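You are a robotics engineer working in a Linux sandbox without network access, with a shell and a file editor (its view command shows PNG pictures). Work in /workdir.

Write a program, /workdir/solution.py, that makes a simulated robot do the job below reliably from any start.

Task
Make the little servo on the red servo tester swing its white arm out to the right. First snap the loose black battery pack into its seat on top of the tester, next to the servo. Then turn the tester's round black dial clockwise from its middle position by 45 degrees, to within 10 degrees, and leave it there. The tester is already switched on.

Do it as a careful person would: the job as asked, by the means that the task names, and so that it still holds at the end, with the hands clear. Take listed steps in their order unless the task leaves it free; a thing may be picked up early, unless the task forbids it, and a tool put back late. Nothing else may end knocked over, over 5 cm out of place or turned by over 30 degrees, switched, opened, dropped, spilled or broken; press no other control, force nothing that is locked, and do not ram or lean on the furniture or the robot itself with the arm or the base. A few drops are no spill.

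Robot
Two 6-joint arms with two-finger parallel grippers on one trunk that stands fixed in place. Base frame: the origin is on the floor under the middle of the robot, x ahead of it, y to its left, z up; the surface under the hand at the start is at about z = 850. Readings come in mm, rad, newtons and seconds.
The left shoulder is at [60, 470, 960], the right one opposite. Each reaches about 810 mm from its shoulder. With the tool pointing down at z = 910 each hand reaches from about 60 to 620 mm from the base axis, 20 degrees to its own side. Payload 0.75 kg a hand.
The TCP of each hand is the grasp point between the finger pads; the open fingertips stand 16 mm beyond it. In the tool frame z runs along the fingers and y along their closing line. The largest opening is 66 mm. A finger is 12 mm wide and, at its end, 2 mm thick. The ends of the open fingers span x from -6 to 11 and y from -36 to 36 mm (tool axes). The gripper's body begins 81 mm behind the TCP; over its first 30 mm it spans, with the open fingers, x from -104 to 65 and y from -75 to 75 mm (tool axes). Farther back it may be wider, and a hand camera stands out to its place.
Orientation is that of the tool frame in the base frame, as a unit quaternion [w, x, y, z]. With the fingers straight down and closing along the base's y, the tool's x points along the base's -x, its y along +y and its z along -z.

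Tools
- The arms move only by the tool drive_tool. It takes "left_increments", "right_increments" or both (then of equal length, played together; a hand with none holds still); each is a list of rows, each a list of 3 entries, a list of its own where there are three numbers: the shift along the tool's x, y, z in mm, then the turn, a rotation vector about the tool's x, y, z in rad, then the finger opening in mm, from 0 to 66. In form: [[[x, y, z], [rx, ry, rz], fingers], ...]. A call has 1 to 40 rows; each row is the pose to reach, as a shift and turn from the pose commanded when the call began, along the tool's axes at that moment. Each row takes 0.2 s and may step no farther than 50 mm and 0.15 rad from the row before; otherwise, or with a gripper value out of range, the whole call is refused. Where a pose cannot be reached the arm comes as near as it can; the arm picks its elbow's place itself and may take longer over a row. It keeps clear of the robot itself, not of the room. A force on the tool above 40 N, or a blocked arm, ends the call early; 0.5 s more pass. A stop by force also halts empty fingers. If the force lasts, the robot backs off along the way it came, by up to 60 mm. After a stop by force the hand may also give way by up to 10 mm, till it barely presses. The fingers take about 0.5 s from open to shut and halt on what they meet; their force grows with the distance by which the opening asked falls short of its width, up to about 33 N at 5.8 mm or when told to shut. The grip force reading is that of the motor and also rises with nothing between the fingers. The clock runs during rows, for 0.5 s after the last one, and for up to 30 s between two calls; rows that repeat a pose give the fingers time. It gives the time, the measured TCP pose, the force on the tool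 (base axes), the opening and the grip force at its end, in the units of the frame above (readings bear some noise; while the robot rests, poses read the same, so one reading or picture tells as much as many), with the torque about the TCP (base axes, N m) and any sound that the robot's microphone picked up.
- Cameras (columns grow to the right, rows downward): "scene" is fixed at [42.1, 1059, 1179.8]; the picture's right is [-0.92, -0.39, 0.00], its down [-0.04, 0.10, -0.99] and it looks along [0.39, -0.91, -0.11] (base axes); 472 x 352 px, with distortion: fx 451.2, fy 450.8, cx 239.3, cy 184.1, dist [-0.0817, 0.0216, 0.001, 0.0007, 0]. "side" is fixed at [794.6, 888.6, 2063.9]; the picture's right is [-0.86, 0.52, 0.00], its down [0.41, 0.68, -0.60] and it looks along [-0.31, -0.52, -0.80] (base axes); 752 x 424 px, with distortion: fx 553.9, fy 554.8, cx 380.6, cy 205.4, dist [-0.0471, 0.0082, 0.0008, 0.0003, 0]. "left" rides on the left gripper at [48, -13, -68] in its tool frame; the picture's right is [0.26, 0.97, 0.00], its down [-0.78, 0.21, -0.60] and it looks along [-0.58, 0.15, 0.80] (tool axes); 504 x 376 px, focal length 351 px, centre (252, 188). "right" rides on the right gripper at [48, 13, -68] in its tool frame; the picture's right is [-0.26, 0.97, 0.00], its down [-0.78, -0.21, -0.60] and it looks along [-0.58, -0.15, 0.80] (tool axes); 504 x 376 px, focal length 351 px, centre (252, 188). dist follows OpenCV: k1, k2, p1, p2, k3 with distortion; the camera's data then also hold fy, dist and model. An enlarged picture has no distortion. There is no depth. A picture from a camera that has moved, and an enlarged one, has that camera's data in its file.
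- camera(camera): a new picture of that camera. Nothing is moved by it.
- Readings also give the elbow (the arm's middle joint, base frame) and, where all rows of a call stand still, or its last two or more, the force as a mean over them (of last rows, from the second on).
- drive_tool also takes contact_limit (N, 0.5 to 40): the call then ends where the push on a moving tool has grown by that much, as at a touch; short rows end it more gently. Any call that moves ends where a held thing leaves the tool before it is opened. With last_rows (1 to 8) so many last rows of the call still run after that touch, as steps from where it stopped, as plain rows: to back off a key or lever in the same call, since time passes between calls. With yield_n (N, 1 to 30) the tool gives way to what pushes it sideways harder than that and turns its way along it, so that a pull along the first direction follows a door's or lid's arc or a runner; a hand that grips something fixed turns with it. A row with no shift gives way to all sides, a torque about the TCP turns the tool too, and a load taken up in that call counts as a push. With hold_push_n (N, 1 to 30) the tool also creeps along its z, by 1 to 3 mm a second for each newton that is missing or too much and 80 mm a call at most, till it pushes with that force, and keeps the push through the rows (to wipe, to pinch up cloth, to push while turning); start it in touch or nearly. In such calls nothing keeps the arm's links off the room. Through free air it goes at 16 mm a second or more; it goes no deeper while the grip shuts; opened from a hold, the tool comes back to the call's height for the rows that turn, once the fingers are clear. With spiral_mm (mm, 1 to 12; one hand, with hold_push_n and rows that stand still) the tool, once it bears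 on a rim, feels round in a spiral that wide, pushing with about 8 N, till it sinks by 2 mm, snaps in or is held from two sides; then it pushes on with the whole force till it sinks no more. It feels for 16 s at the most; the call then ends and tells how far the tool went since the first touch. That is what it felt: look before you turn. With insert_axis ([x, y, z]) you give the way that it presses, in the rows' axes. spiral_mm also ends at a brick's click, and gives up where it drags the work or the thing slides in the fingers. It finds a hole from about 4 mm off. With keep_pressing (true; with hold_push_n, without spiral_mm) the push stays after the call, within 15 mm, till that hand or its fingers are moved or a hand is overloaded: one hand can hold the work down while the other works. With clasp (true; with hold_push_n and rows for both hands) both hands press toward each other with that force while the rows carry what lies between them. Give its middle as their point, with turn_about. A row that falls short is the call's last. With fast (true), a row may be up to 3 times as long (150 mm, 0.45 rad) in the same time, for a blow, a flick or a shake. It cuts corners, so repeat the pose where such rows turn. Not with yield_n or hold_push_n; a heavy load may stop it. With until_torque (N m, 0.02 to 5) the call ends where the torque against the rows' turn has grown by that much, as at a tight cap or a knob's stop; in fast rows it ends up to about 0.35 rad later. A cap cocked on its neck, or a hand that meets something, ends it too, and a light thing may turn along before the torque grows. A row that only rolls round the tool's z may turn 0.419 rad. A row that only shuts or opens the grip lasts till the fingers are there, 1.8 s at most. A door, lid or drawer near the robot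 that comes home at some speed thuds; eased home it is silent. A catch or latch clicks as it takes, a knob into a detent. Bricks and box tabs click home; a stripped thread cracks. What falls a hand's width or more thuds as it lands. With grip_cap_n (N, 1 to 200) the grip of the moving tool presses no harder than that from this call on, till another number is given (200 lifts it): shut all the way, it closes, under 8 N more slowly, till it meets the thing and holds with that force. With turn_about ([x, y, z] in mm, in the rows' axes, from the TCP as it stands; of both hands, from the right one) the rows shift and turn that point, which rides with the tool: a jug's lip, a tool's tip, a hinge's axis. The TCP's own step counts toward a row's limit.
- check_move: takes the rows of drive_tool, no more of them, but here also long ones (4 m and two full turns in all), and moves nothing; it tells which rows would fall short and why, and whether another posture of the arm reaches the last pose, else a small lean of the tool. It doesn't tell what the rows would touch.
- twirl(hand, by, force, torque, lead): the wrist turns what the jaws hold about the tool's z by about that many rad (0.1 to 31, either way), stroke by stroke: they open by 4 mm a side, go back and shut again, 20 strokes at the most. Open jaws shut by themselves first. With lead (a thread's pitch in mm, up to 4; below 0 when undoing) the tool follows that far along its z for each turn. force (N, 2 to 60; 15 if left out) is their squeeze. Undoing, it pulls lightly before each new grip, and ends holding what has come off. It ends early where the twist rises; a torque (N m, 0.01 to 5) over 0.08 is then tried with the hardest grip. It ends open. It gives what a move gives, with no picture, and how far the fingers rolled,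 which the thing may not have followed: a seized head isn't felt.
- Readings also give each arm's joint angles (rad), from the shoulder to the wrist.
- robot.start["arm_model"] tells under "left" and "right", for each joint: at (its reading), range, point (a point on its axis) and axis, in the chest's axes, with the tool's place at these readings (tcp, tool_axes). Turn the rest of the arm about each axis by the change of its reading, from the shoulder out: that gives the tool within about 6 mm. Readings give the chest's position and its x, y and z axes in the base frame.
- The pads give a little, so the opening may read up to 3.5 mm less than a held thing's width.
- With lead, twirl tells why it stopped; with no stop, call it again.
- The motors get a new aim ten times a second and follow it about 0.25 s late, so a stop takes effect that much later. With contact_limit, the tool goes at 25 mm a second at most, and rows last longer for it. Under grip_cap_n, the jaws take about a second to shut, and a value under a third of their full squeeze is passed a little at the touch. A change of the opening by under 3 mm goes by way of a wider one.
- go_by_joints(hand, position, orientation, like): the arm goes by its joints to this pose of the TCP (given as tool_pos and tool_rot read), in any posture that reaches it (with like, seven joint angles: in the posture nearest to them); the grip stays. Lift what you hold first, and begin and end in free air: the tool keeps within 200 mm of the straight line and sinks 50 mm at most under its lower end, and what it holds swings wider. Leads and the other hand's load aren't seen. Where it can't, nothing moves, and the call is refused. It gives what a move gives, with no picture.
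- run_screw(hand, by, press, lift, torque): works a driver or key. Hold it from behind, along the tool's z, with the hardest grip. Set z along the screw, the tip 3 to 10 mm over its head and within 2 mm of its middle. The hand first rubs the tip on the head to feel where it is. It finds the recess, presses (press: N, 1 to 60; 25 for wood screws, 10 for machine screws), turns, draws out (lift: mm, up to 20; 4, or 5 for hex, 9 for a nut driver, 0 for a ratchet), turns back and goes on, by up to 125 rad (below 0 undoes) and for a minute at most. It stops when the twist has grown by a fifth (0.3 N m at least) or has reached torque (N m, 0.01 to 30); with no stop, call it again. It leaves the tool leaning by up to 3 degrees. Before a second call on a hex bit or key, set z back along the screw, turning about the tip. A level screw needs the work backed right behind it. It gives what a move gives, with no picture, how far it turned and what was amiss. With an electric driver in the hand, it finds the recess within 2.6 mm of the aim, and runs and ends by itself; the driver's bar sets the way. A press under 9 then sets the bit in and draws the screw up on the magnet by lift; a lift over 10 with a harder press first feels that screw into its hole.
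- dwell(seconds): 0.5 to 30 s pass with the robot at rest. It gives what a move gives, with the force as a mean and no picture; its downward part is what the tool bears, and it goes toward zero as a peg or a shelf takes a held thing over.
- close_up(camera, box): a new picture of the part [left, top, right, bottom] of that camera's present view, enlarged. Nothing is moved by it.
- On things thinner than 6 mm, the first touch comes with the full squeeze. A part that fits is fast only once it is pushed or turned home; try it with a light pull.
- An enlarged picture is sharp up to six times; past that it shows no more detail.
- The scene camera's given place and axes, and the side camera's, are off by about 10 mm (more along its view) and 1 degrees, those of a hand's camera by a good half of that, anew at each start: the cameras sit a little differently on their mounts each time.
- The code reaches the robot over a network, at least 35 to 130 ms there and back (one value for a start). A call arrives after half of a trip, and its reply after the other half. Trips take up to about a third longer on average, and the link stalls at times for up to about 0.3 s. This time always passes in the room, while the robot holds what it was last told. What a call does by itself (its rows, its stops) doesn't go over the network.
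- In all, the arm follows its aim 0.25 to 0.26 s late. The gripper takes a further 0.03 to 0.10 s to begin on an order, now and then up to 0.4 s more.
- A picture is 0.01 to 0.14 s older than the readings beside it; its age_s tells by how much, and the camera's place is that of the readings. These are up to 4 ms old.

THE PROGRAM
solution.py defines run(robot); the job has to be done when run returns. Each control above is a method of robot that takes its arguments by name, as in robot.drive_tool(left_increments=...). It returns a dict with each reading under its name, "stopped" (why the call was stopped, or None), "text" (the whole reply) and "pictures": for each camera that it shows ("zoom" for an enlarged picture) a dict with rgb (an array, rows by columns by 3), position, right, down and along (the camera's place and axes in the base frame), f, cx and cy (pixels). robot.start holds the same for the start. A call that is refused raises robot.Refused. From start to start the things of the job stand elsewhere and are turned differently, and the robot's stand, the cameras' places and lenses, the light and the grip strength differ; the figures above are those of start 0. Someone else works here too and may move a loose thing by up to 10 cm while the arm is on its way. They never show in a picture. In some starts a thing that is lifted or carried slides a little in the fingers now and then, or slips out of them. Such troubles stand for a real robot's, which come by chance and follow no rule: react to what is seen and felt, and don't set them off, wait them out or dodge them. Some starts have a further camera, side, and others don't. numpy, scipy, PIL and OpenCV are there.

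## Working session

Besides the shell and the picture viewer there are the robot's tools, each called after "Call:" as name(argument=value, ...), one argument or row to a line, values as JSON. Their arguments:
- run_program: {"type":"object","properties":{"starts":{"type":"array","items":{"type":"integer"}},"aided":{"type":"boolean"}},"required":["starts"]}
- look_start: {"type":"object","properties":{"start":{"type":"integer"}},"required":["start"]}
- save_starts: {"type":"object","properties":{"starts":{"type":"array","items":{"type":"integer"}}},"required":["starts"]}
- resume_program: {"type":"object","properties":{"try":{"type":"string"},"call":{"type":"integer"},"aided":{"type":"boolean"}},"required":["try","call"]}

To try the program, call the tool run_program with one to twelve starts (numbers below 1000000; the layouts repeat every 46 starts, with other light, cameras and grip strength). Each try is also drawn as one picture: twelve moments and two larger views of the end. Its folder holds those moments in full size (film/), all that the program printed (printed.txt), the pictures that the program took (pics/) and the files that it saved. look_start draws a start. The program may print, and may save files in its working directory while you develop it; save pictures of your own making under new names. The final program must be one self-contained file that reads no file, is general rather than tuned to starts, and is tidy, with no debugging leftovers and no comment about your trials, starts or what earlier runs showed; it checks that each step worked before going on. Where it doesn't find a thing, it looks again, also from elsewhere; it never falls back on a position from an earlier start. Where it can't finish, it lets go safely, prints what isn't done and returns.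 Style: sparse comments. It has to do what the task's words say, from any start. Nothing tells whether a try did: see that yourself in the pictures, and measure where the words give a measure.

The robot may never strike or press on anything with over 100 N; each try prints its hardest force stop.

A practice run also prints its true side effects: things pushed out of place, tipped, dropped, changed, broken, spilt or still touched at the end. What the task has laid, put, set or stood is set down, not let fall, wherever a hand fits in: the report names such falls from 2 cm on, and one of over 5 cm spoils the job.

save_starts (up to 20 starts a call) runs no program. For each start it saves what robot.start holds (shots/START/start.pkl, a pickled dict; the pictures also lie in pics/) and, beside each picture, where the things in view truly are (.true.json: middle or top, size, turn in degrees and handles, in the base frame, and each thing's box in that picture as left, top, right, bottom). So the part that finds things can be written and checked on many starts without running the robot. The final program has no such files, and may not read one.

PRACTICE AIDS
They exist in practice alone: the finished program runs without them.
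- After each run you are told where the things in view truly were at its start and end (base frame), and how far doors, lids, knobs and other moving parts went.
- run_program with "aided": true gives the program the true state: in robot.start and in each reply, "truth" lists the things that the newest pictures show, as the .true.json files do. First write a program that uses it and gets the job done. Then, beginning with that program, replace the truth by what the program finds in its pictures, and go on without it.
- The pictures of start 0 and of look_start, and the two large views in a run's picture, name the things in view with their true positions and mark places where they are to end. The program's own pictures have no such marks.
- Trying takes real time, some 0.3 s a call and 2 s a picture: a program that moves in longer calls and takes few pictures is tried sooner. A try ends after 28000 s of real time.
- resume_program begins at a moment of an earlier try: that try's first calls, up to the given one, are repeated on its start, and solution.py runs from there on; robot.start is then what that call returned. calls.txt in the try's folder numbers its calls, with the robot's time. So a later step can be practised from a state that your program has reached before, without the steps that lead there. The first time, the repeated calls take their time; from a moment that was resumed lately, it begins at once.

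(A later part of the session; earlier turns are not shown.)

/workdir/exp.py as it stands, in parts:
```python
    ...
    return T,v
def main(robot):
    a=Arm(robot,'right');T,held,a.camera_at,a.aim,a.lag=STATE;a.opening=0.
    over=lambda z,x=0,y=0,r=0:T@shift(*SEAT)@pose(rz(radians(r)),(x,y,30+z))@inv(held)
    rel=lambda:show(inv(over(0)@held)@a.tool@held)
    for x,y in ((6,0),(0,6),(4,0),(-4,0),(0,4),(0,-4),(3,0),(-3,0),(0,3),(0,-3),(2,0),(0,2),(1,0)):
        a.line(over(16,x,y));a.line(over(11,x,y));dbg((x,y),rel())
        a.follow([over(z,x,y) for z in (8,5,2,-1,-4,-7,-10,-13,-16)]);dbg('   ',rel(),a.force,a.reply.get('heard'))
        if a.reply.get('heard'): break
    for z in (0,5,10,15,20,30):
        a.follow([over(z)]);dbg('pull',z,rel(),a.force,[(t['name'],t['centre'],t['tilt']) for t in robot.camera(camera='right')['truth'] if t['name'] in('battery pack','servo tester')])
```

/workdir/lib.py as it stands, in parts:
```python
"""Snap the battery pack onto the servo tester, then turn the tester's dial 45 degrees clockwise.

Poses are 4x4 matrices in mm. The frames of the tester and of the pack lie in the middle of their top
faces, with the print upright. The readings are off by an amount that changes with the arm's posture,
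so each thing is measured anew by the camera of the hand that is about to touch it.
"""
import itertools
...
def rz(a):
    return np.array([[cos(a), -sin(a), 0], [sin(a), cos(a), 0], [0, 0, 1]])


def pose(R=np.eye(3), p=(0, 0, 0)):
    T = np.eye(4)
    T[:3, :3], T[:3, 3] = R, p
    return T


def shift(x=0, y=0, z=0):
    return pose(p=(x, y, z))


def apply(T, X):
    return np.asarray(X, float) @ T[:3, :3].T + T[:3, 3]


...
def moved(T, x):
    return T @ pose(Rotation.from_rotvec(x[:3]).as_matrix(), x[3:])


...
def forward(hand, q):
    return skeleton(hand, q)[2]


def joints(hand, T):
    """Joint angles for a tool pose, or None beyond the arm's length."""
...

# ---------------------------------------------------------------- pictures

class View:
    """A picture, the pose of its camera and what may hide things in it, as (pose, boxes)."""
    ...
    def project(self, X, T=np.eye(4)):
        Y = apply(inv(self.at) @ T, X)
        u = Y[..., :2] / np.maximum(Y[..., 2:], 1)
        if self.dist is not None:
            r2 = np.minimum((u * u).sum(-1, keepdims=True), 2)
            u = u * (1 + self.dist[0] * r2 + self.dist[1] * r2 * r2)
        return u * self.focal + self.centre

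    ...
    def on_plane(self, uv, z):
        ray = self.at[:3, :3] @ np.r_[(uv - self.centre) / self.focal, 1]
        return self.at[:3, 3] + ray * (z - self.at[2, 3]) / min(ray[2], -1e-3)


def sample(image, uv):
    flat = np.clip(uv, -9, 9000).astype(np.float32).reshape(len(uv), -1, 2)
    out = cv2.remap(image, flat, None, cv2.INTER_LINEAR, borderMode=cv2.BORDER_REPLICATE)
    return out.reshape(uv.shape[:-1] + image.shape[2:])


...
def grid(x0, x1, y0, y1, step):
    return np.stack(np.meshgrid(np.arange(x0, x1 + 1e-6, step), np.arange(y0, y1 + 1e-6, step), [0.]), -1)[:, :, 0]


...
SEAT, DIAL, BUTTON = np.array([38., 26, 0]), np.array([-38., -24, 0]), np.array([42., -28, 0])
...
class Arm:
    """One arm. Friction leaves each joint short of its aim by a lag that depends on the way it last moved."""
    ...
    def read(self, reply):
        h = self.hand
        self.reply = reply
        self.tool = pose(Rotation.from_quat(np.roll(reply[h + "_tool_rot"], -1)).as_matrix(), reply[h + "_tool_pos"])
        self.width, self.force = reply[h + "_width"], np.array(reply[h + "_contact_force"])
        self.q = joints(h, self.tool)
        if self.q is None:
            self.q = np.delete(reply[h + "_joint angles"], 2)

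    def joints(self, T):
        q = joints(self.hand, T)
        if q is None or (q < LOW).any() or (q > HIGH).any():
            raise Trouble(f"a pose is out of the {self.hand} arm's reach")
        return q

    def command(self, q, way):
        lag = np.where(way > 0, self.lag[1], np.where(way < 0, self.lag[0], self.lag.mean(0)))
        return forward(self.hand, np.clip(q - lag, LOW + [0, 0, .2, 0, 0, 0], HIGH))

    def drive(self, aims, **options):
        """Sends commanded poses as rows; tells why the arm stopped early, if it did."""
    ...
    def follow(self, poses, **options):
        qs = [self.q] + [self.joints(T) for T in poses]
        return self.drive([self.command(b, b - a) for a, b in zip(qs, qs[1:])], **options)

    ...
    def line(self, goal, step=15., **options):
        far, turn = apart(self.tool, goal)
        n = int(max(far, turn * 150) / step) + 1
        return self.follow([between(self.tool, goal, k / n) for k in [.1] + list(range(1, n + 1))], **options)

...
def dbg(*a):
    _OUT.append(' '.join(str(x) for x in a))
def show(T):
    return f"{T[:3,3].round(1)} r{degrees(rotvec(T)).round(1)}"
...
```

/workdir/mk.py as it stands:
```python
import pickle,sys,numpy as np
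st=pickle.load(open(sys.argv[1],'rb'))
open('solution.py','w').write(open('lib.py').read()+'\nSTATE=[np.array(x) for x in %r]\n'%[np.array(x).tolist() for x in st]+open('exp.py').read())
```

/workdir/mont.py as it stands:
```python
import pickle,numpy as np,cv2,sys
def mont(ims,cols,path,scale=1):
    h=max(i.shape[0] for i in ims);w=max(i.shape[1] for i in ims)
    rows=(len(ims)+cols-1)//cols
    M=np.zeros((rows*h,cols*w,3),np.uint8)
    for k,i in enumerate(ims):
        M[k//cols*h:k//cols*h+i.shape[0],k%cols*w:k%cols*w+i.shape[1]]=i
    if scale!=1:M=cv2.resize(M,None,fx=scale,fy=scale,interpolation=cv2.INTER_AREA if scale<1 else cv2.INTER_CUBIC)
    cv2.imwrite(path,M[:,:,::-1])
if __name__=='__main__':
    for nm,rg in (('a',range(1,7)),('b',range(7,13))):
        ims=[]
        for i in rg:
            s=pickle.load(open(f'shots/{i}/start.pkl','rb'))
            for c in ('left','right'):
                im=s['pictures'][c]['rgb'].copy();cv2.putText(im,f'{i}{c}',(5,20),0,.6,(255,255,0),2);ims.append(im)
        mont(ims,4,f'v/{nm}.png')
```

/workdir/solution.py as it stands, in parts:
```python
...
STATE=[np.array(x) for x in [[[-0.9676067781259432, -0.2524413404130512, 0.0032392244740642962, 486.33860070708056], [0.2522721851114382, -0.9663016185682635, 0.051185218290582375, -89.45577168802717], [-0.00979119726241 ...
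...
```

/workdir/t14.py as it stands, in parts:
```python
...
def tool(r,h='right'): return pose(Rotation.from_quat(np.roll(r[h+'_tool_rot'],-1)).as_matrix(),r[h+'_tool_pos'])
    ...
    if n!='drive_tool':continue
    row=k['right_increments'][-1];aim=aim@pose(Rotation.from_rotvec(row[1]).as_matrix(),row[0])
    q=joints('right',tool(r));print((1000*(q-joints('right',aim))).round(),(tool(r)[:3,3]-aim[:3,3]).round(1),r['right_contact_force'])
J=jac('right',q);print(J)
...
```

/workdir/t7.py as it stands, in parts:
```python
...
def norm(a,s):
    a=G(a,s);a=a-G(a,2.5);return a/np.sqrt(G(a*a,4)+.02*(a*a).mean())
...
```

```bash
cd /workdir; python - <<'E'
s=open('exp.py').read()
s=s[:s.index('def main')]+'''K=np.array([130,170,150,37,37,9])*1000.
def jac(h,q):
    A=forward(h,q);return np.stack([(forward(h,q+d)[:3,3]-A[:3,3])/1e-5 for d in np.eye(6)*1e-5],1)
def main(robot):
    a=Arm(robot,'right');T,held,a.camera_at,a.aim,a.lag=STATE;a.opening=0.
    over=lambda z,x=0,y=0,r=0:T@shift(*SEAT)@pose(rz(radians(r)),(x,y,30+z))@inv(held)
    rel=lambda:show(inv(over(0)@held)@a.tool@held)
    for x,y,r in ((0,0,20),(-4,0,0),(0,4,0),(0,-4,0),(4,0,0),(0,0,14),(-3,0,0),(0,3,0),(0,-3,0),(3,0,0),(0,0,9),(-2,0,0),(0,2,0),(0,-2,0),(2,0,0),(1,0,0)):
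        a.line(over(22,x,y,r));a.follow([over(z,x,y,r) for z in (18,14,11,8,6)]);dbg((x,y,r),rel())
        q=a.joints(over(2,x,y,r));c=joints('right',a.command(q,q-a.q));J=jac('right',q)
        a.drive([forward('right',c+J.T@[0,0,-f]/K) for f in (0,2,4,6,8)]);dbg('   ',rel(),a.force,a.reply.get('heard'))
        if a.reply.get('heard'): break
        q=a.q;a.drive([a.command(q,np.zeros(6))]);dbg('   ',rel(),a.force,a.reply.get('heard'))
'''
open('exp.py','w').write(s)
E
python mk.py runs/010_start3/state.pkl
```

```text
(no output)
```

Call:
resume_program(
  try="runs/010_start3",
  call=32,
)

```text
start 3: the program ran to its end; ended at 105 s after 39 calls; force stops 0; side effects: servo tester/pack is still touched; picture: runs/012_start3/film.png
truly, at the start (base frame, mm): servo tester middle [485.0, -88.0, 884.0], turned 161.0 degrees; servo angle dial middle [529.0, -78.0, 889.0], turned to -0.0 degrees (shut -90.0, open 90.0); sweep button middle [454.0, -48.0, 883.0], slid to -0.0 (shut 0.0, open 3.0); servo tester switch middle [488.0, -60.0, 882.0], turned to 12.0 degrees (shut -12.0, open 12.0); servo horn middle [501.0, -129.0, 921.0], turned to -0.0 degrees (shut -92.0, open 92.0); jumper wire middle [506.0, 28.0, 852.0], turned 50.0 degrees; battery pack middle [450.0, -250.0, 865.0], turned -90.0 degrees; jumper wire middle [529.0, 151.0, 852.0], turned -55.0 degrees; practice board middle [570.0, 90.0, 858.0], turned -86.0 degrees; flux brush middle [538.0, 225.0, 866.0], turned -32.0 degrees; jumper wire middle [569.0, 179.0, 852.0], turned -15.0 degrees; alcohol dispenser dish middle [550.0, 300.0, 950.0], slid to -0.0 (shut 0.0, open 7.0); three-way terminal block middle [628.0, 115.0, 857.0], turned -62.0 degrees; alcohol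 dispenser middle [550.0, 300.0, 894.0], turned -90.0 degrees
truly, at the end (base frame, mm): servo tester middle [484.0, -88.0, 885.0], turned 161.0 degrees; servo angle dial middle [528.0, -77.0, 889.0], turned to 0.0 degrees (shut -90.0, open 90.0); battery pack middle [440.0, -100.0, 896.0], turned 160.0 degrees; sweep button middle [454.0, -47.0, 883.0], slid to -0.0 (shut 0.0, open 3.0); servo tester switch middle [488.0, -59.0, 883.0], turned to 12.0 degrees (shut -12.0, open 12.0); servo horn middle [500.0, -129.0, 921.0], turned to -0.0 degrees (shut -92.0, open 92.0); practice board middle [570.0, 90.0, 858.0], turned -86.0 degrees; three-way terminal block middle [628.0, 115.0, 857.0], turned -62.0 degrees; flux brush middle [538.0, 225.0, 866.0], turned -32.0 degrees; alcohol dispenser dish middle [550.0, 300.0, 950.0], slid to -0.0 (shut 0.0, open 7.0); vise crank middle [540.0, 533.0, 886.0], turned to 0.0 degrees (shut 0.0, open 3960.0); printed block middle [555.0, 422.0, 863.0], turned -66.0 degrees; alcohol dispenser middle [550.0, 300.0, 894.0], turned -90.0 degrees; tied wire coil middle [695.0, 218.0, 855.0], turned -50.0 degrees; soldering station cord middle [862.0, -67.0, 866.0]; soldering iron cord middle [722.0, 220.0, 859.0]
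truly, parts that move: servo angle dial turns from -90 (shut) to 90 (open) degrees: -0 at the start, -0 to -0 on the way, 0 at the end; sweep button slides from 0 (shut) to 3 (open) mm: -0 at the start, -0 to -0 on the way, -0 at the end; servo tester switch turns from -12 (shut) to 12 (open) degrees: 12 at the start, 12 to 12 on the way, 12 at the end; servo horn turns from -92 (shut) to 92 (open) degrees: -0 at the start, -0 to -0 on the way, -0 at the end; alcohol dispenser dish slides from 0 (shut) to 7 (open) mm: -0 at the start, -0 to -0 on the way, -0 at the end; vise crank turns from 0 (shut) to 3960 (open) degrees: 0 at the start, 0 to 0 on the way, 0 at the end
```

```bash
cd /workdir; cat runs/012*/dbg.txt | cut -c1-260
```

```text
(0, 0, 20) [-0.7  0.8  5.5] r[-0.1  0.1 19.8]
    [-0.1  0.7  2.1] r[ 0.1  0.2 20.5] [ 8.6  8.6 19.2] None
    [0.  0.6 2. ] r[ 0.   0.2 20.7] [1.2 3.7 1.3] None
(-4, 0, 0) [-4.7  0.5  5.4] r[-0.1  0.1 -0.3]
    [-4.4  0.3  3. ] r[-0.2  0.2  0.5] [ 6.7  6.4 20.3] None
    [-4.2  0.1  2.9] r[-0.3  0.2  0.6] [-0.5  0.8  0.3] None
(0, 4, 0) [-1.   4.7  5.5] r[ 0.  -0.   0.1]
    [-0.8  5.2  2.6] r[-0.1  0.3 -0.1] [ 7.5  8.8 21.8] None
    [-0.7  5.   2.5] r[-0.2  0.4  0.1] [10.4 14.5  4.1] None
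(0, -4, 0) [-0.4 -3.7  4.7] r[-0.1 -0.  -0.3]
    [-0.5 -3.8  3.3] r[0.  0.6 0.6] [10.6 11.6 21.9] None
    [-0.4 -4.1  3.2] r[0.  0.4 0.6] [1.1 1.7 0.9] None
(4, 0, 0) [3.4 0.6 4.9] r[-0.1  0.3 -0.4]
    [3.6 0.7 2.8] r[-0.1  0.1  0.4] [ 0.4 -0.1 16.8] None
    [3.7 0.6 2.9] r[-0.1  0.2  0.4] [-1.  -1.  -1.4] None
(0, 0, 14) [-0.6  0.7  5.6] r[-0.2 -0.  13.6]
    [-0.3  0.4  2.3] r[ 0.4  0.5 14.7] [ 7.1  7.2 19.8] None
    [-0.1  0.3  2.3] r[ 0.4  0.5 14.9] [-0.9 -0.9 -1.6] None
(-3, 0, 0) [-3.8  0.3  5.2] r[ 0.1  0.1 -0.1]
    [-3.5  1.   2.7] r[-0.3  0.3 -0. ] [11.5 11.2 22.8] None
    [-3.3  0.8  2.6] r[-0.3  0.3 -0. ] [4.6 4.8 1. ] None
(0, 3, 0) [-0.7  4.   5.8] r[ 0.1 -0.  -0.2]
    [-1.9  3.6  3.1] r[-0.4  0.6 -0. ] [ 4.2  3.  18.4] None
    [-1.6  4.   3. ] r[-0.3  0.5 -0.2] [-5.7 -5.7 -2.6] None
(0, -3, 0) [-1.5 -1.9  5.5] r[-0.1  0.3 -0.2]
    [-0.8 -2.1  3.6] r[0.  0.3 0.4] [ 6.4  6.2 20.2] None
    [-0.7 -2.3  3.6] r[0.  0.3 0.5] [ 1.8  4.2 -0.4] None
(3, 0, 0) [2.2 0.8 5.3] r[ 0.1  0.1 -0.1]
  #39 drive_tool ['heard: snap']
    [1.5 0.4 0.6] r[-0.2  0.3 -0.1] [ 4.8  2.9 15.8] snap
```

```bash
cd /workdir; cat > t13.py <<'E'
from lib import *
from mont import mont
import pickle
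L=pickle.load(open('runs/006_start24/log.pkl','rb'))
def tool(r,h): return pose(Rotation.from_quat(np.roll(r[h+'_tool_rot'],-1)).as_matrix(),r[h+'_tool_pos'])
ims=[]
for i,ax,off in ((3,0,(-24,0,24)),):
    T=tool(L[i][2],'right'); v=View(L[i+2][2]['pictures']['zoom'])
    # correct by turning the camera so that the fingertips fall in place
    a=apply(inv(v.at)@T,[3.6,0,16]);b=apply(inv(v.at)@T,np.array([3.6,0,16])+off)
    ax_=np.cross(b/norm(b),a/norm(a));v.at=moved(v.at,np.r_[ax_,0,0,0])
    g=grid(-160,100,-230,40,.25); X=np.zeros(g.shape); X[...,ax]=g[...,0]; X[...,2]=g[...,1]
    im=sample(v.rgb,v.project(X,T)); im=(255*(im/255)**.5).astype('uint8')
    for a in range(-160,101,20): cv2.line(im,(int((a+160)*4),0),(int((a+160)*4),1080),(255,255,0) if a else (255,0,0),1);cv2.putText(im,str(a),(int((a+160)*4),15),0,.5,(0,255,0))
    for a in range(-220,41,20): cv2.line(im,(0,int((a+230)*4)),(1040,int((a+230)*4)),(255,255,0) if a else (255,0,0),1);cv2.putText(im,str(a),(0,int((a+230)*4)),0,.5,(0,255,0))
    ims.append(im)
mont(ims,1,'v/a.png',.8)
s=pickle.load(open('shots/0/start.pkl','rb'));v=View(s['pictures']['side'])
for uv in ((258,14),(585,424),(420,215)): print(v.on_plane(np.array(uv,float),850))
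# aim after a stop
L=pickle.load(open('runs/010_start3/log.pkl','rb'))
aim=tool(L[51][2],'right')
for n,k,r in L[52:]:
    if n!='drive_tool':continue
    row=k['right_increments'][-1];aim=aim@pose(Rotation.from_rotvec(row[1]).as_matrix(),row[0])
    print((1000*(joints('right',tool(r,'right'))-joints('right',aim))).round(),r['right_contact_force'])
L=pickle.load(open('runs/008_start70/log.pkl','rb'))
print([ (n,r.get('stopped')) for n,k,r in L[13:]])
E
python t13.py
```

```text
[ 246.58 -893.08  850.  ]
[248.36 823.54 850.  ]
[243.78 187.66 850.  ]
[-1.  0. -2.  2.  2. -2.] [-7.7, -11.1, -3.7]
[-0.  0. -2.  3.  2.  4.] [-7.4, -8.5, -1.8]
[ 0. 27.  6. -2. -4. 10.] [-0.4, -2.6, -8.9]
[('camera', None), ('drive_tool', 'stopped in row 1 (right hand): the held thing left the tool; the commanded pose is now the measured one'), ('camera', None)]
```

View /workdir/v/a.png

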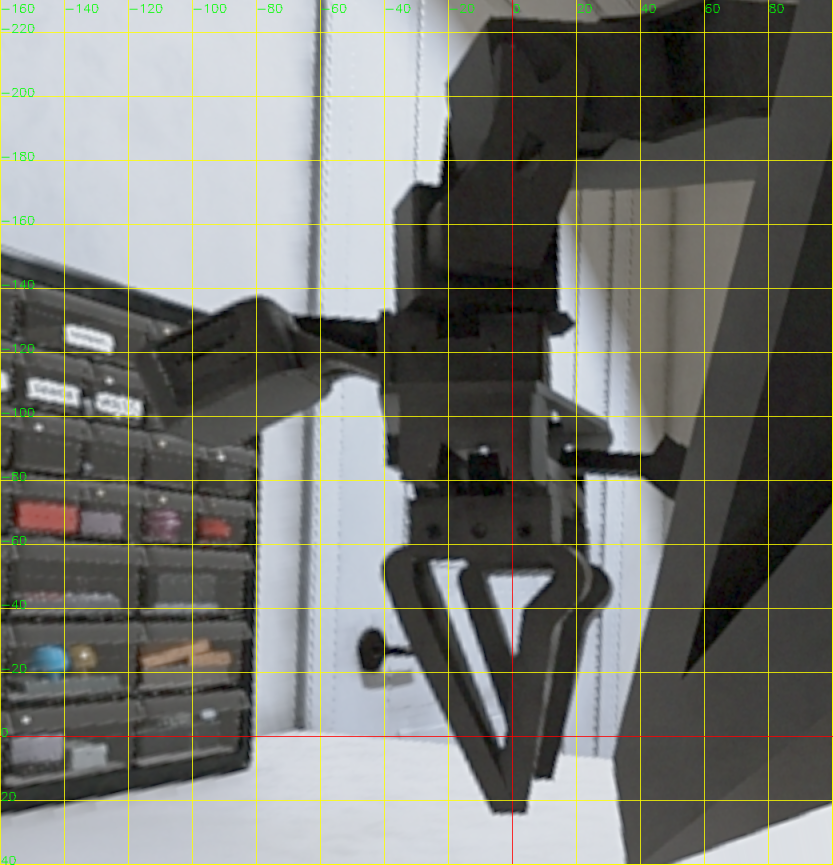

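```bash
cd /workdir; mkdir -p old; cp -r src old/src1; cp lib.py old/lib1.py; cat > src/p1_geom.py <<'E'
"""Snap the battery pack onto the servo tester, then turn the tester's dial 45 degrees clockwise.

Poses are 4x4 matrices in mm. The tester's frame lies in the middle of its top face and the pack's in its
centre, both with the print upright. The readings are off by an amount that changes with the arm's posture,
so each thing is measured anew by the camera of the hand that is about to touch it.
"""
import itertools
from functools import lru_cache, partial

import cv2
import numpy as np
from numpy import cos, degrees, inf, pi, radians, sin
from numpy.linalg import inv, norm
from scipy.spatial.transform import Rotation


class Trouble(Exception):
    pass


# ---------------------------------------------------------------- geometry

def rotation(axis, angle):
    T = np.tile(np.eye(4), np.shape(angle) + (1, 1))
    i, j = (axis + 1) % 3, (axis + 2) % 3
    T[..., i, i] = T[..., j, j] = cos(angle)
    T[..., j, i], T[..., i, j] = sin(angle), -sin(angle)
    return T


rx, ry, rz = (partial(rotation, axis) for axis in range(3))


def shift(x=0, y=0, z=0):
    p = np.stack(np.broadcast_arrays(x, y, z), -1)
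    T = np.tile(np.eye(4), p.shape[:-1] + (1, 1))
    T[..., :3, 3] = p
    return T


def pose(R, p):
    T = shift(*p)
    T[:3, :3] = R
    return T


def apply(T, X):
    """Points X in the frame that T is given in; many poses give a set of points each."""
    offset = T[..., None, :3, 3] if T.ndim > 2 and np.ndim(X) > 1 else T[..., :3, 3]
    return np.asarray(X, float) @ np.swapaxes(T[..., :3, :3], -1, -2) + offset


def rotvec(T):
    return Rotation.from_matrix(T[:3, :3]).as_rotvec()


def moved(T, x):
    return T @ pose(Rotation.from_rotvec(x[:3]).as_matrix(), x[3:])


def between(A, B, shares):
    D = inv(A) @ B
    return np.array([moved(A, np.r_[rotvec(D), D[:3, 3]] * t) for t in shares])


def apart(A, B):
    return norm(A[:3, 3] - B[:3, 3]), norm(rotvec(inv(A) @ B))


def yaw(T):
    return np.arctan2(T[1, 0] - T[0, 1], T[0, 0] + T[1, 1])


def tilt(T):
    return np.arccos(np.clip(T[2, 2], -1, 1))


def levelling(T, pivot, height):
    """The turn about pivot and the lift that bring T level and to the given height."""
    axis = np.cross(T[:3, 2], [0, 0, 1])
    C = moved(shift(*pivot), np.r_[axis / np.sinc(tilt(T) / pi), 0, 0, 0]) @ shift(*-pivot)
    return shift(z=height - (C @ T)[2, 3]) @ C


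def wrap(a):
    return (a + pi) % (2 * pi) - pi


def product(*ranges):
    return [a.ravel() for a in np.meshgrid(*ranges, indexing="ij")]


def grid(x0, x1, y0, y1, step, z=0.):
    return np.stack(np.meshgrid(np.arange(x0, x1 + 1e-6, step), np.arange(y0, y1 + 1e-6, step), [z]), -1)[:, :, 0]


def lattice(boxes, step):
    """Points that fill the boxes (x0, x1, y0, y1, z0, z1)."""
    return np.vstack([np.transpose(product(*[np.linspace(a, b, int((b - a) / step) + 2) for a, b in box]))
                      for box in np.reshape(boxes, (-1, 3, 2))])


def distance(X, T, boxes):
    """From the points X to the nearest box of a thing at T; negative inside."""
    X = apply(inv(T), X)
    gaps = [np.maximum(box[:, 0] - X, X - box[:, 1]) for box in np.reshape(boxes, (-1, 3, 2))]
    return np.min([norm(np.maximum(g, 0), axis=-1) + np.minimum(g.max(-1), 0) for g in gaps], 0)


# ---------------------------------------------------------------- kinematics

SIDE = {"left": -1, "right": 1}
SHOULDER = {"left": np.array([60, 470, 960.]), "right": np.array([60, -470, 960.])}
UPPER, UPPER_BEND, FORE, TOOL = np.hypot(59.55, 300), np.arctan2(59.55, 300), 300., 200.
REACH = 602.
LOW = np.array([-3., -1.7, .3, -2.6, .2, -3.035])
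HIGH = np.array([3., 1.19, 3., 2.6, 2.15, 3.035])


def forward(hand, q):
    s, q = SIDE[hand], np.moveaxis(q, -1, 0)
    elbow = shift(*SHOULDER[hand]) @ rz(s * q[0]) @ ry(q[1] + UPPER_BEND) @ shift(z=UPPER)
    wrist = elbow @ ry(q[2] - UPPER_BEND - pi / 2) @ shift(FORE)
    return wrist @ rx(s * q[3]) @ ry(q[4]) @ rx(s * q[5]) @ ry(pi / 2) @ shift(z=TOOL)


def wrist_offset(hand, T):
    return apply(T, [0, 0, -TOOL]) - SHOULDER[hand]


def joints(hand, T):
    x, y, z = np.moveaxis(wrist_offset(hand, T), -1, 0)
    c = np.clip((x * x + y * y + z * z - UPPER ** 2 - FORE ** 2) / (2 * UPPER * FORE), -1, 1)
    bend, waist, s = np.arccos(c), np.arctan2(y, x), SIDE[hand]
    upper = np.arctan2(np.hypot(x, y), z) - np.arctan2(FORE * sin(bend), UPPER + FORE * c)
    M = ry(pi / 2 - upper - bend) @ rz(-waist) @ T @ ry(-pi / 2)
    return np.stack([s * waist, upper - UPPER_BEND, bend + UPPER_BEND, s * np.arctan2(M[..., 1, 0], -M[..., 2, 0]),
                     np.arccos(np.clip(M[..., 0, 0], -1, 1)), s * np.arctan2(M[..., 0, 1], M[..., 0, 2])], -1)


def spare_reach(hand, T):
    return REACH - norm(wrist_offset(hand, T), axis=-1)


def reachable(hand, T):
    q = joints(hand, T)
    return (spare_reach(hand, T) > 0) & ((q > LOW) & (q < HIGH)).all(-1)


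def leaning(heading, lean):
    """Tool whose fingers lean from straight down toward heading, on the side that its camera is on."""
    return rz(heading) @ ry(-lean) @ rx(pi)

E
python - <<'E'
import sys,pickle,numpy as np
sys.path.insert(0,'/workdir/old');import lib1 as o
exec(open('/workdir/src/p1_geom.py').read())
for h in SIDE:
    q=np.array([.7,.5,1.2,-.3,1.1,2.]);print(abs(forward(h,q)-o.forward(h,q)).max(),abs(joints(h,forward(h,np.array([q,q])))-q).max())
print(abs(leaning(.3,.4)-o.leaning(.3,.4,True)).max())
T=shift(500,0,890)@rx(.1)@rz(1);print(levelling(T,np.array([400,0,1000.]),880)@T)
E
cat > /tmp/a.py <<'E'
import sys; sys.path.insert(0,'/workdir')
import pickle,cv2
from mont import mont
ims=[]
for i in (12,13,15,17,19,21,22,25,27,29,31,34):
    s=pickle.load(open(f'/workdir/shots/{i}/start.pkl','rb'))
    c='left' if i%3 else 'right'
    im=s['pictures'][c]['rgb'].copy();cv2.putText(im,f'{i}{c}',(5,20),0,.6,(255,255,0),2);ims.append(im)
mont(ims,4,'/workdir/v/a.png',.8)
E
python /tmp/a.py
```

```text
5.551115123125783e-17 2.220446049250313e-16
5.551115123125783e-17 2.220446049250313e-16
1.1279743981251128e-16
[[  0.54  -0.84   0.   500.  ]
 [  0.84   0.54  -0.   -10.98]
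 [  0.    -0.     1.   880.  ]
 [  0.     0.     0.     1.  ]]
```

View /workdir/v/a.png

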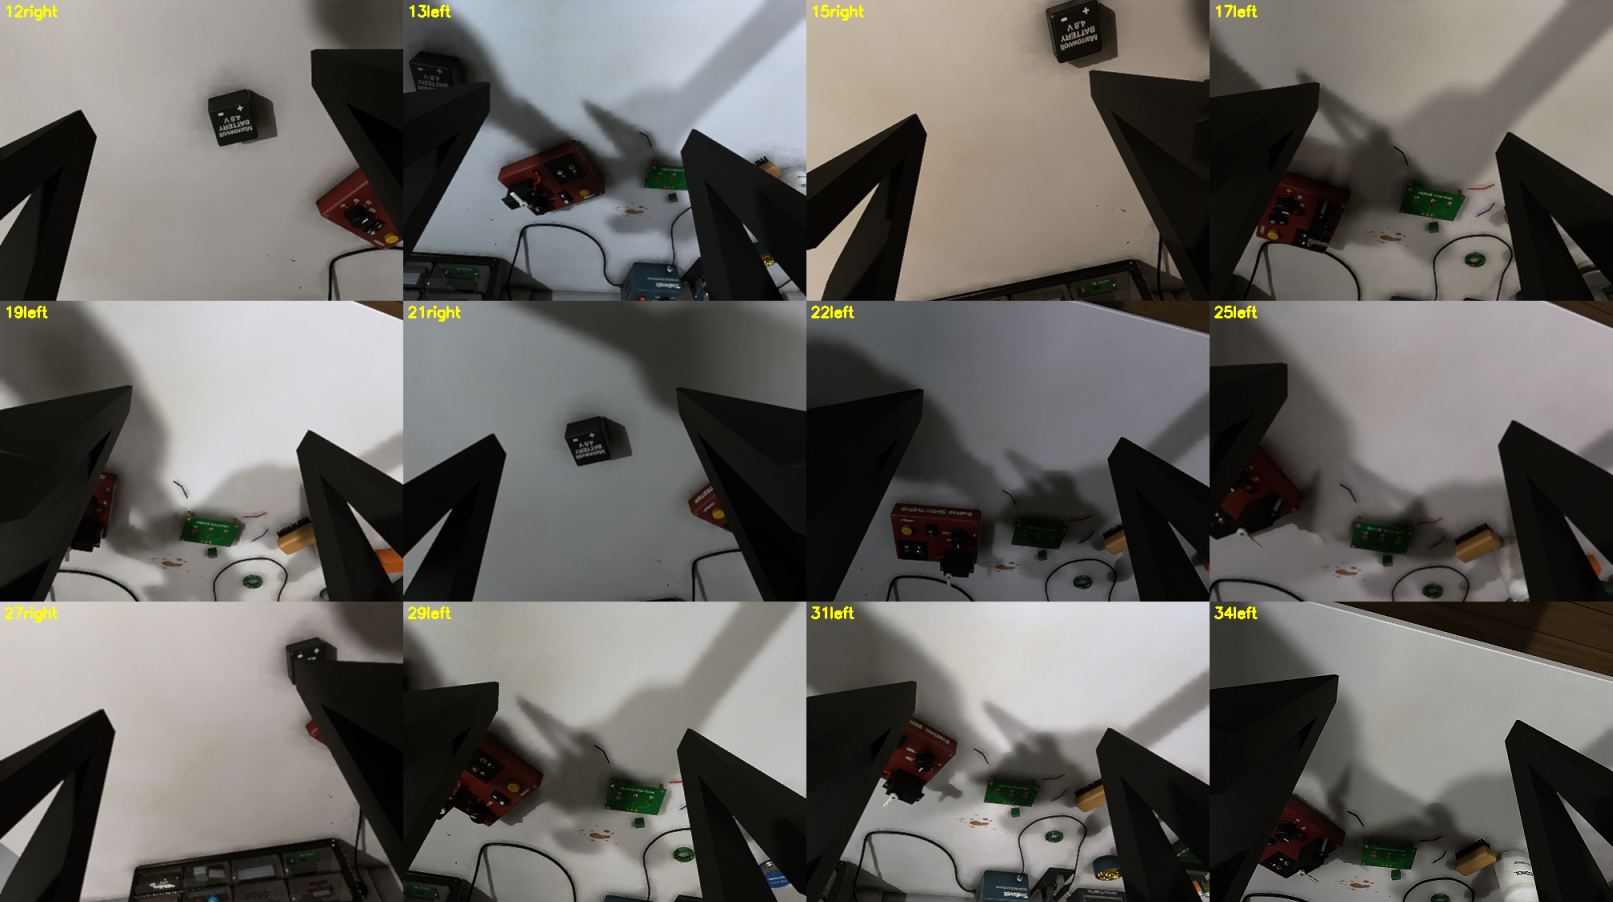

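```bash
cd /workdir; cat > src/p2_shapes.py <<'E'

# ---------------------------------------------------------------- shapes

TABLE, TESTER_TOP = 850., 880.
PACK_SIZE = np.array([44., 48, 30])
PACK_BOX = (-22, 22, -24, 24, -15, 15)
SEATED = shift(38, 26, 15)
DIAL_AT, DIAL_TOP, HORN_AT = np.array([-38., -24, 0]), 18., np.array([-28., 26, 42])
CASE = [(-68, 68, -55, 55, -30, 0)]
SERVO = [(-58, -18, 16, 36, 0, 37), (-65, -11, 16, 36, 23, 29)]
HORN, SWUNG_HORN = [(-34, -22, 20, 54, 37, 44)], [(-34, -4, 20, 54, 37, 44)]
DIAL = [(-50, -26, -36, -12, 0, 18)]
SWITCH, BUTTON, SEAT = [(-3, 15, -42, -14, 0, 8)], [(34, 50, -36, -20, 0, 7)], [(14, 62, 0, 52, 0, 1)]
TESTER_BOXES = CASE + SERVO + HORN + DIAL + SWITCH + BUTTON

OPEN = 66.
CAMERA_AT = {"left": np.array([47.6, -12.7, -68.1]), "right": np.array([47.6, 12.7, -68.1])}
CAMERA_ALONG = {"left": np.array([-.577, .153, .802]), "right": np.array([-.577, -.153, .802])}
FINGER_SLICES = [(-3, 10, 4, 11, 16), (-5, 11, 6, 6, 11), (-8, 13, 10, -4, 6), (-12, 16, 14, -14, -4),
                 (-18, 21, 20, -30, -14), (-27, 30, 30, -55, -30), (-27, 30, 32, -81, -55)]
GRIPPER_BODY = [(-28, 28, -75, 75, -110, -75), (-35, 30, -35, 35, -220, -110), (44, 63, -24, 24, -95, -70),
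                (-104, -92, -28, 28, -100, -83), (-114, -75, -28, 28, -135, -103), (-75, -35, -28, 28, -135, -105)]


def finger_boxes(width):
    return [(x0, x1, *sorted((s * width / 2, s * (width / 2 + thick))), z0, z1)
            for x0, x1, thick, z0, z1 in FINGER_SLICES for s in (-1, 1)]


@lru_cache
def gripper_points(width):
    return np.vstack([lattice(finger_boxes(width), 17), lattice(GRIPPER_BODY, 28)])

E
cat > src/p4_plan.py <<'E'

# ---------------------------------------------------------------- planning

PADS = shift(-3, 0, -8)
LEANS = radians(np.arange(-18, 43, 6))
LOOK_FROM = 50.
SERVO_GRIPS = [(shift(-48, 26, 29), 0, 44.), (shift(-38, 26, 30), pi / 2, OPEN), (shift(-38, 26, 30), -pi / 2, OPEN)]
DIAL_GRIP, DIAL_OPENING = shift(*DIAL_AT[:2], 13.5), 44.


def grasp(heading, lean):
    """The tool in the frame of an upright thing that has its middle between the pads."""
    return leaning(heading, lean) @ PADS


def backed(T, far):
    """The tool drawn back along its fingers, but more upward where these lean far."""
    lean = np.arcsin(np.clip(T[..., 2, 0], -1, 1))
    return T @ ry(-np.maximum(lean - radians(20), 0)) @ shift(z=-far) @ ry(np.maximum(lean - radians(20), 0))


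def clearance(T, things, width=OPEN, points=None):
    """Of the gripper from the table and the (pose, boxes) things, less an allowance for its unknown tilt."""
    points = gripper_points(width) if points is None else points
    X = apply(T, points)
    gap = np.min([X[..., 2] - TABLE] + [distance(X, at, boxes) for at, boxes in things], 0)
    return (gap - .05 * np.maximum(norm(points, axis=1) - 30, 0)).min(-1)


def arm_cost(hand, T, margin):
    """How awkward it is to come up to each of the tool poses; infinite where it can't be done."""
    steps = np.stack([T, shift(z=15) @ T, backed(T, LOOK_FROM)])
    q, spare = joints(hand, steps), spare_reach(hand, steps).min(0)
    roll, bend = abs(q[..., 5]).max(0), q[..., 4].min(0)
    ok = reachable(hand, steps).all(0) & (np.ptp(q[..., 5], axis=0) < 1)
    ok &= (spare > margin) & (roll < HIGH[5] - .012 * margin) & (bend > .3 + .01 * margin)
    cost = (np.maximum(30 - spare, 0) / 12 + 4 * np.maximum(roll - 2.7, 0) + 3 * np.maximum(.7 - bend, 0)
            + abs(np.arcsin(np.clip(T[..., 2, 0], -1, 1)) - radians(22)) * 1.5)
    return np.where(ok, cost, inf)


def room_cost(T, things, width=OPEN):
    room = clearance(T, things, width)
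    tips = clearance(T, things, points=lattice(finger_boxes(width)[:2], 17))
    return np.where(room > 2, 2 * np.maximum(np.minimum(tips, 7) - room, 0) / 5, inf)


def work_cost(hand, T, things, margin, width=OPEN):
    cost = arm_cost(hand, T, margin)
    ok = np.isfinite(cost)
    if ok.any():
        cost[ok] += room_cost(T[ok], things, width) + room_cost(backed(T[ok], 20), things, width)
    return cost
E
cat > t15.py <<'E'
import json,glob,time
exec(open('src/p1_geom.py').read()+open('src/p2_shapes.py').read()+open('src/p4_plan.py').read())
def layout(i):
    T={}
    for f in glob.glob(f'shots/{i}/pics/*.true.json'):
        for t in json.load(open(f))['things']: T[t['name']]=t
    f=lambda t,z:shift(*t['centre'][:2],z)@rz(radians(t['yaw']))
    return f(T['servo tester'],880),f(T['battery pack'],865),T
if __name__=='__main__':
  print(len(gripper_points(66.)))
  k,l=product(np.arange(4)*pi/2,LEANS);G=grasp(k,l)
  T0=shift(0,0,880);print(np.c_[degrees(l),clearance(T0@SEATED@G,[(T0,TESTER_BOXES)],60.),clearance(shift(0,0,865)@G,[])].round(1).reshape(4,-1,3).transpose(0,2,1))
  L2=radians(np.arange(-18,61,6))
  for at,h,w in SERVO_GRIPS: print(clearance(T0@at@grasp(h,L2),[(T0,CASE+HORN+DIAL+SWITCH+BUTTON)],w).round())
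  for i in range(36):
    T,B,_=layout(i);out=[]
    for hand in SIDE:
        c=work_cost(hand,T@SEATED@G,[(T,TESTER_BOXES)],8,60.)
        if np.isfinite(c).any(): j=c.argmin();out.append((hand,int(degrees(k[j])),round(degrees(l[j])),round(c[j],1),np.isfinite(c+work_cost(hand,B@G,[(T,TESTER_BOXES)],8)).any()))
    if not out:
        for hand in SIDE:
            for at,h,w in SERVO_GRIPS:
                c=work_cost(hand,T@at@grasp(h,L2),[(T,CASE+HORN+DIAL+SWITCH+BUTTON)],8,w)
                if np.isfinite(c).any(): j=c.argmin();out.append(('servo',hand,int(degrees(h)),round(degrees(L2[j])),round(c[j],1)))
    print(i,[tuple(map(str,o)) for o in out])
E
python t15.py | tr -d "'"
```

```text
572
[[[-18.  -12.   -6.    0.    6.   12.   18.   24.   30.   36.   42. ]
  [  4.8   5.3   5.9   6.6   6.    5.5   5.2   4.9   4.7   2.9   0.1]
  [  4.7   5.1   5.7   6.4   5.9   5.4   5.    4.7   4.6   4.5   4.5]]

 [[-18.  -12.   -6.    0.    6.   12.   18.   24.   30.   36.   42. ]
  [  1.3   3.6   4.3   4.3   4.3   4.2   4.3   4.3   4.3   4.3   4.3]
  [  4.7   5.1   5.7   6.4   5.9   5.4   5.    4.7   4.6   4.5   4.5]]

 [[-18.  -12.   -6.    0.    6.   12.   18.   24.   30.   36.   42. ]
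  [  4.8   5.3   5.9   6.6   6.    5.5   5.2   4.9   4.7   4.6   4.7]
  [  4.7   5.1   5.7   6.4   5.9   5.4   5.    4.7   4.6   4.5   4.5]]

 [[-18.  -12.   -6.    0.    6.   12.   18.   24.   30.   36.   42. ]
  [  4.3   4.3   4.3   4.3   4.3   3.    0.4  -0.1   1.3  -1.   -1.9]
  [  4.7   5.1   5.7   6.4   5.9   5.4   5.    4.7   4.6   4.5   4.5]]]
[ 0. -1. -0.  1.  2.  4.  5.  6.  6.  7.  8.  7.  8.  7.]
[16. 17. 17. 17. 17. 17. 17. 17. 17. 17. 17. 17. 17.  8.]
[17. 17. 17. 17. 17. 17. 16. 16. 17. 17. 17. 17. 17.  8.]
0 [(servo, left, 0, 36, 0.4), (servo, right, 90, 42, 0.5)]
1 [(servo, left, 0, 36, 0.4)]
2 [(left, 90, 36, 0.5, True)]
3 [(left, 180, 42, 1.9, False), (right, 180, 24, 0.1, True)]
4 [(servo, left, 90, 60, 1.4)]
5 [(right, 90, 42, 0.7, True)]
6 [(right, 90, 42, 0.7, True)]
7 [(right, 180, 36, 0.4, True)]
8 [(servo, left, -90, 60, 2.4), (servo, right, 0, 36, 0.4), (servo, right, 90, 54, 0.8)]
9 [(left, 0, 36, 1.6, False)]
10 [(left, 180, 36, 1.5, False)]
11 [(left, 180, 24, 0.1, True)]
12 []
13 [(left, 180, 24, 0.1, False)]
14 []
15 [(servo, right, 0, 36, 0.4), (servo, right, -90, 60, 1.6)]
16 [(left, 180, 30, 0.6, False)]
17 [(left, 0, 36, 2.6, True)]
18 [(right, 180, 24, 0.1, True)]
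19 [(right, 90, 30, 0.4, True)]
20 [(servo, right, -90, 36, 0.5)]
21 [(servo, left, 0, 36, 1.2)]
22 [(servo, left, 0, 60, 1.1), (servo, left, 90, 42, 0.6)]
23 [(left, 180, 30, 0.4, False)]
24 [(left, 90, 36, 0.5, False), (right, 180, 24, 0.1, True)]
25 []
26 [(left, 90, -12, 1.6, False), (right, 0, 36, 2.8, False)]
27 []
28 [(servo, left, 0, 60, 1.6), (servo, right, 0, 54, 0.8), (servo, right, 90, 48, 0.8)]
29 [(left, 0, -18, 1.0, False)]
30 [(right, 180, 24, 0.1, True)]
31 [(left, 90, 42, 0.7, False), (right, 180, 24, 0.1, True)]
32 [(servo, left, 0, 36, 0.4)]
33 [(right, 90, 42, 0.7, True)]
34 [(servo, right, 90, 54, 1.6)]
35 [(left, 180, 42, 1.4, False)]
```

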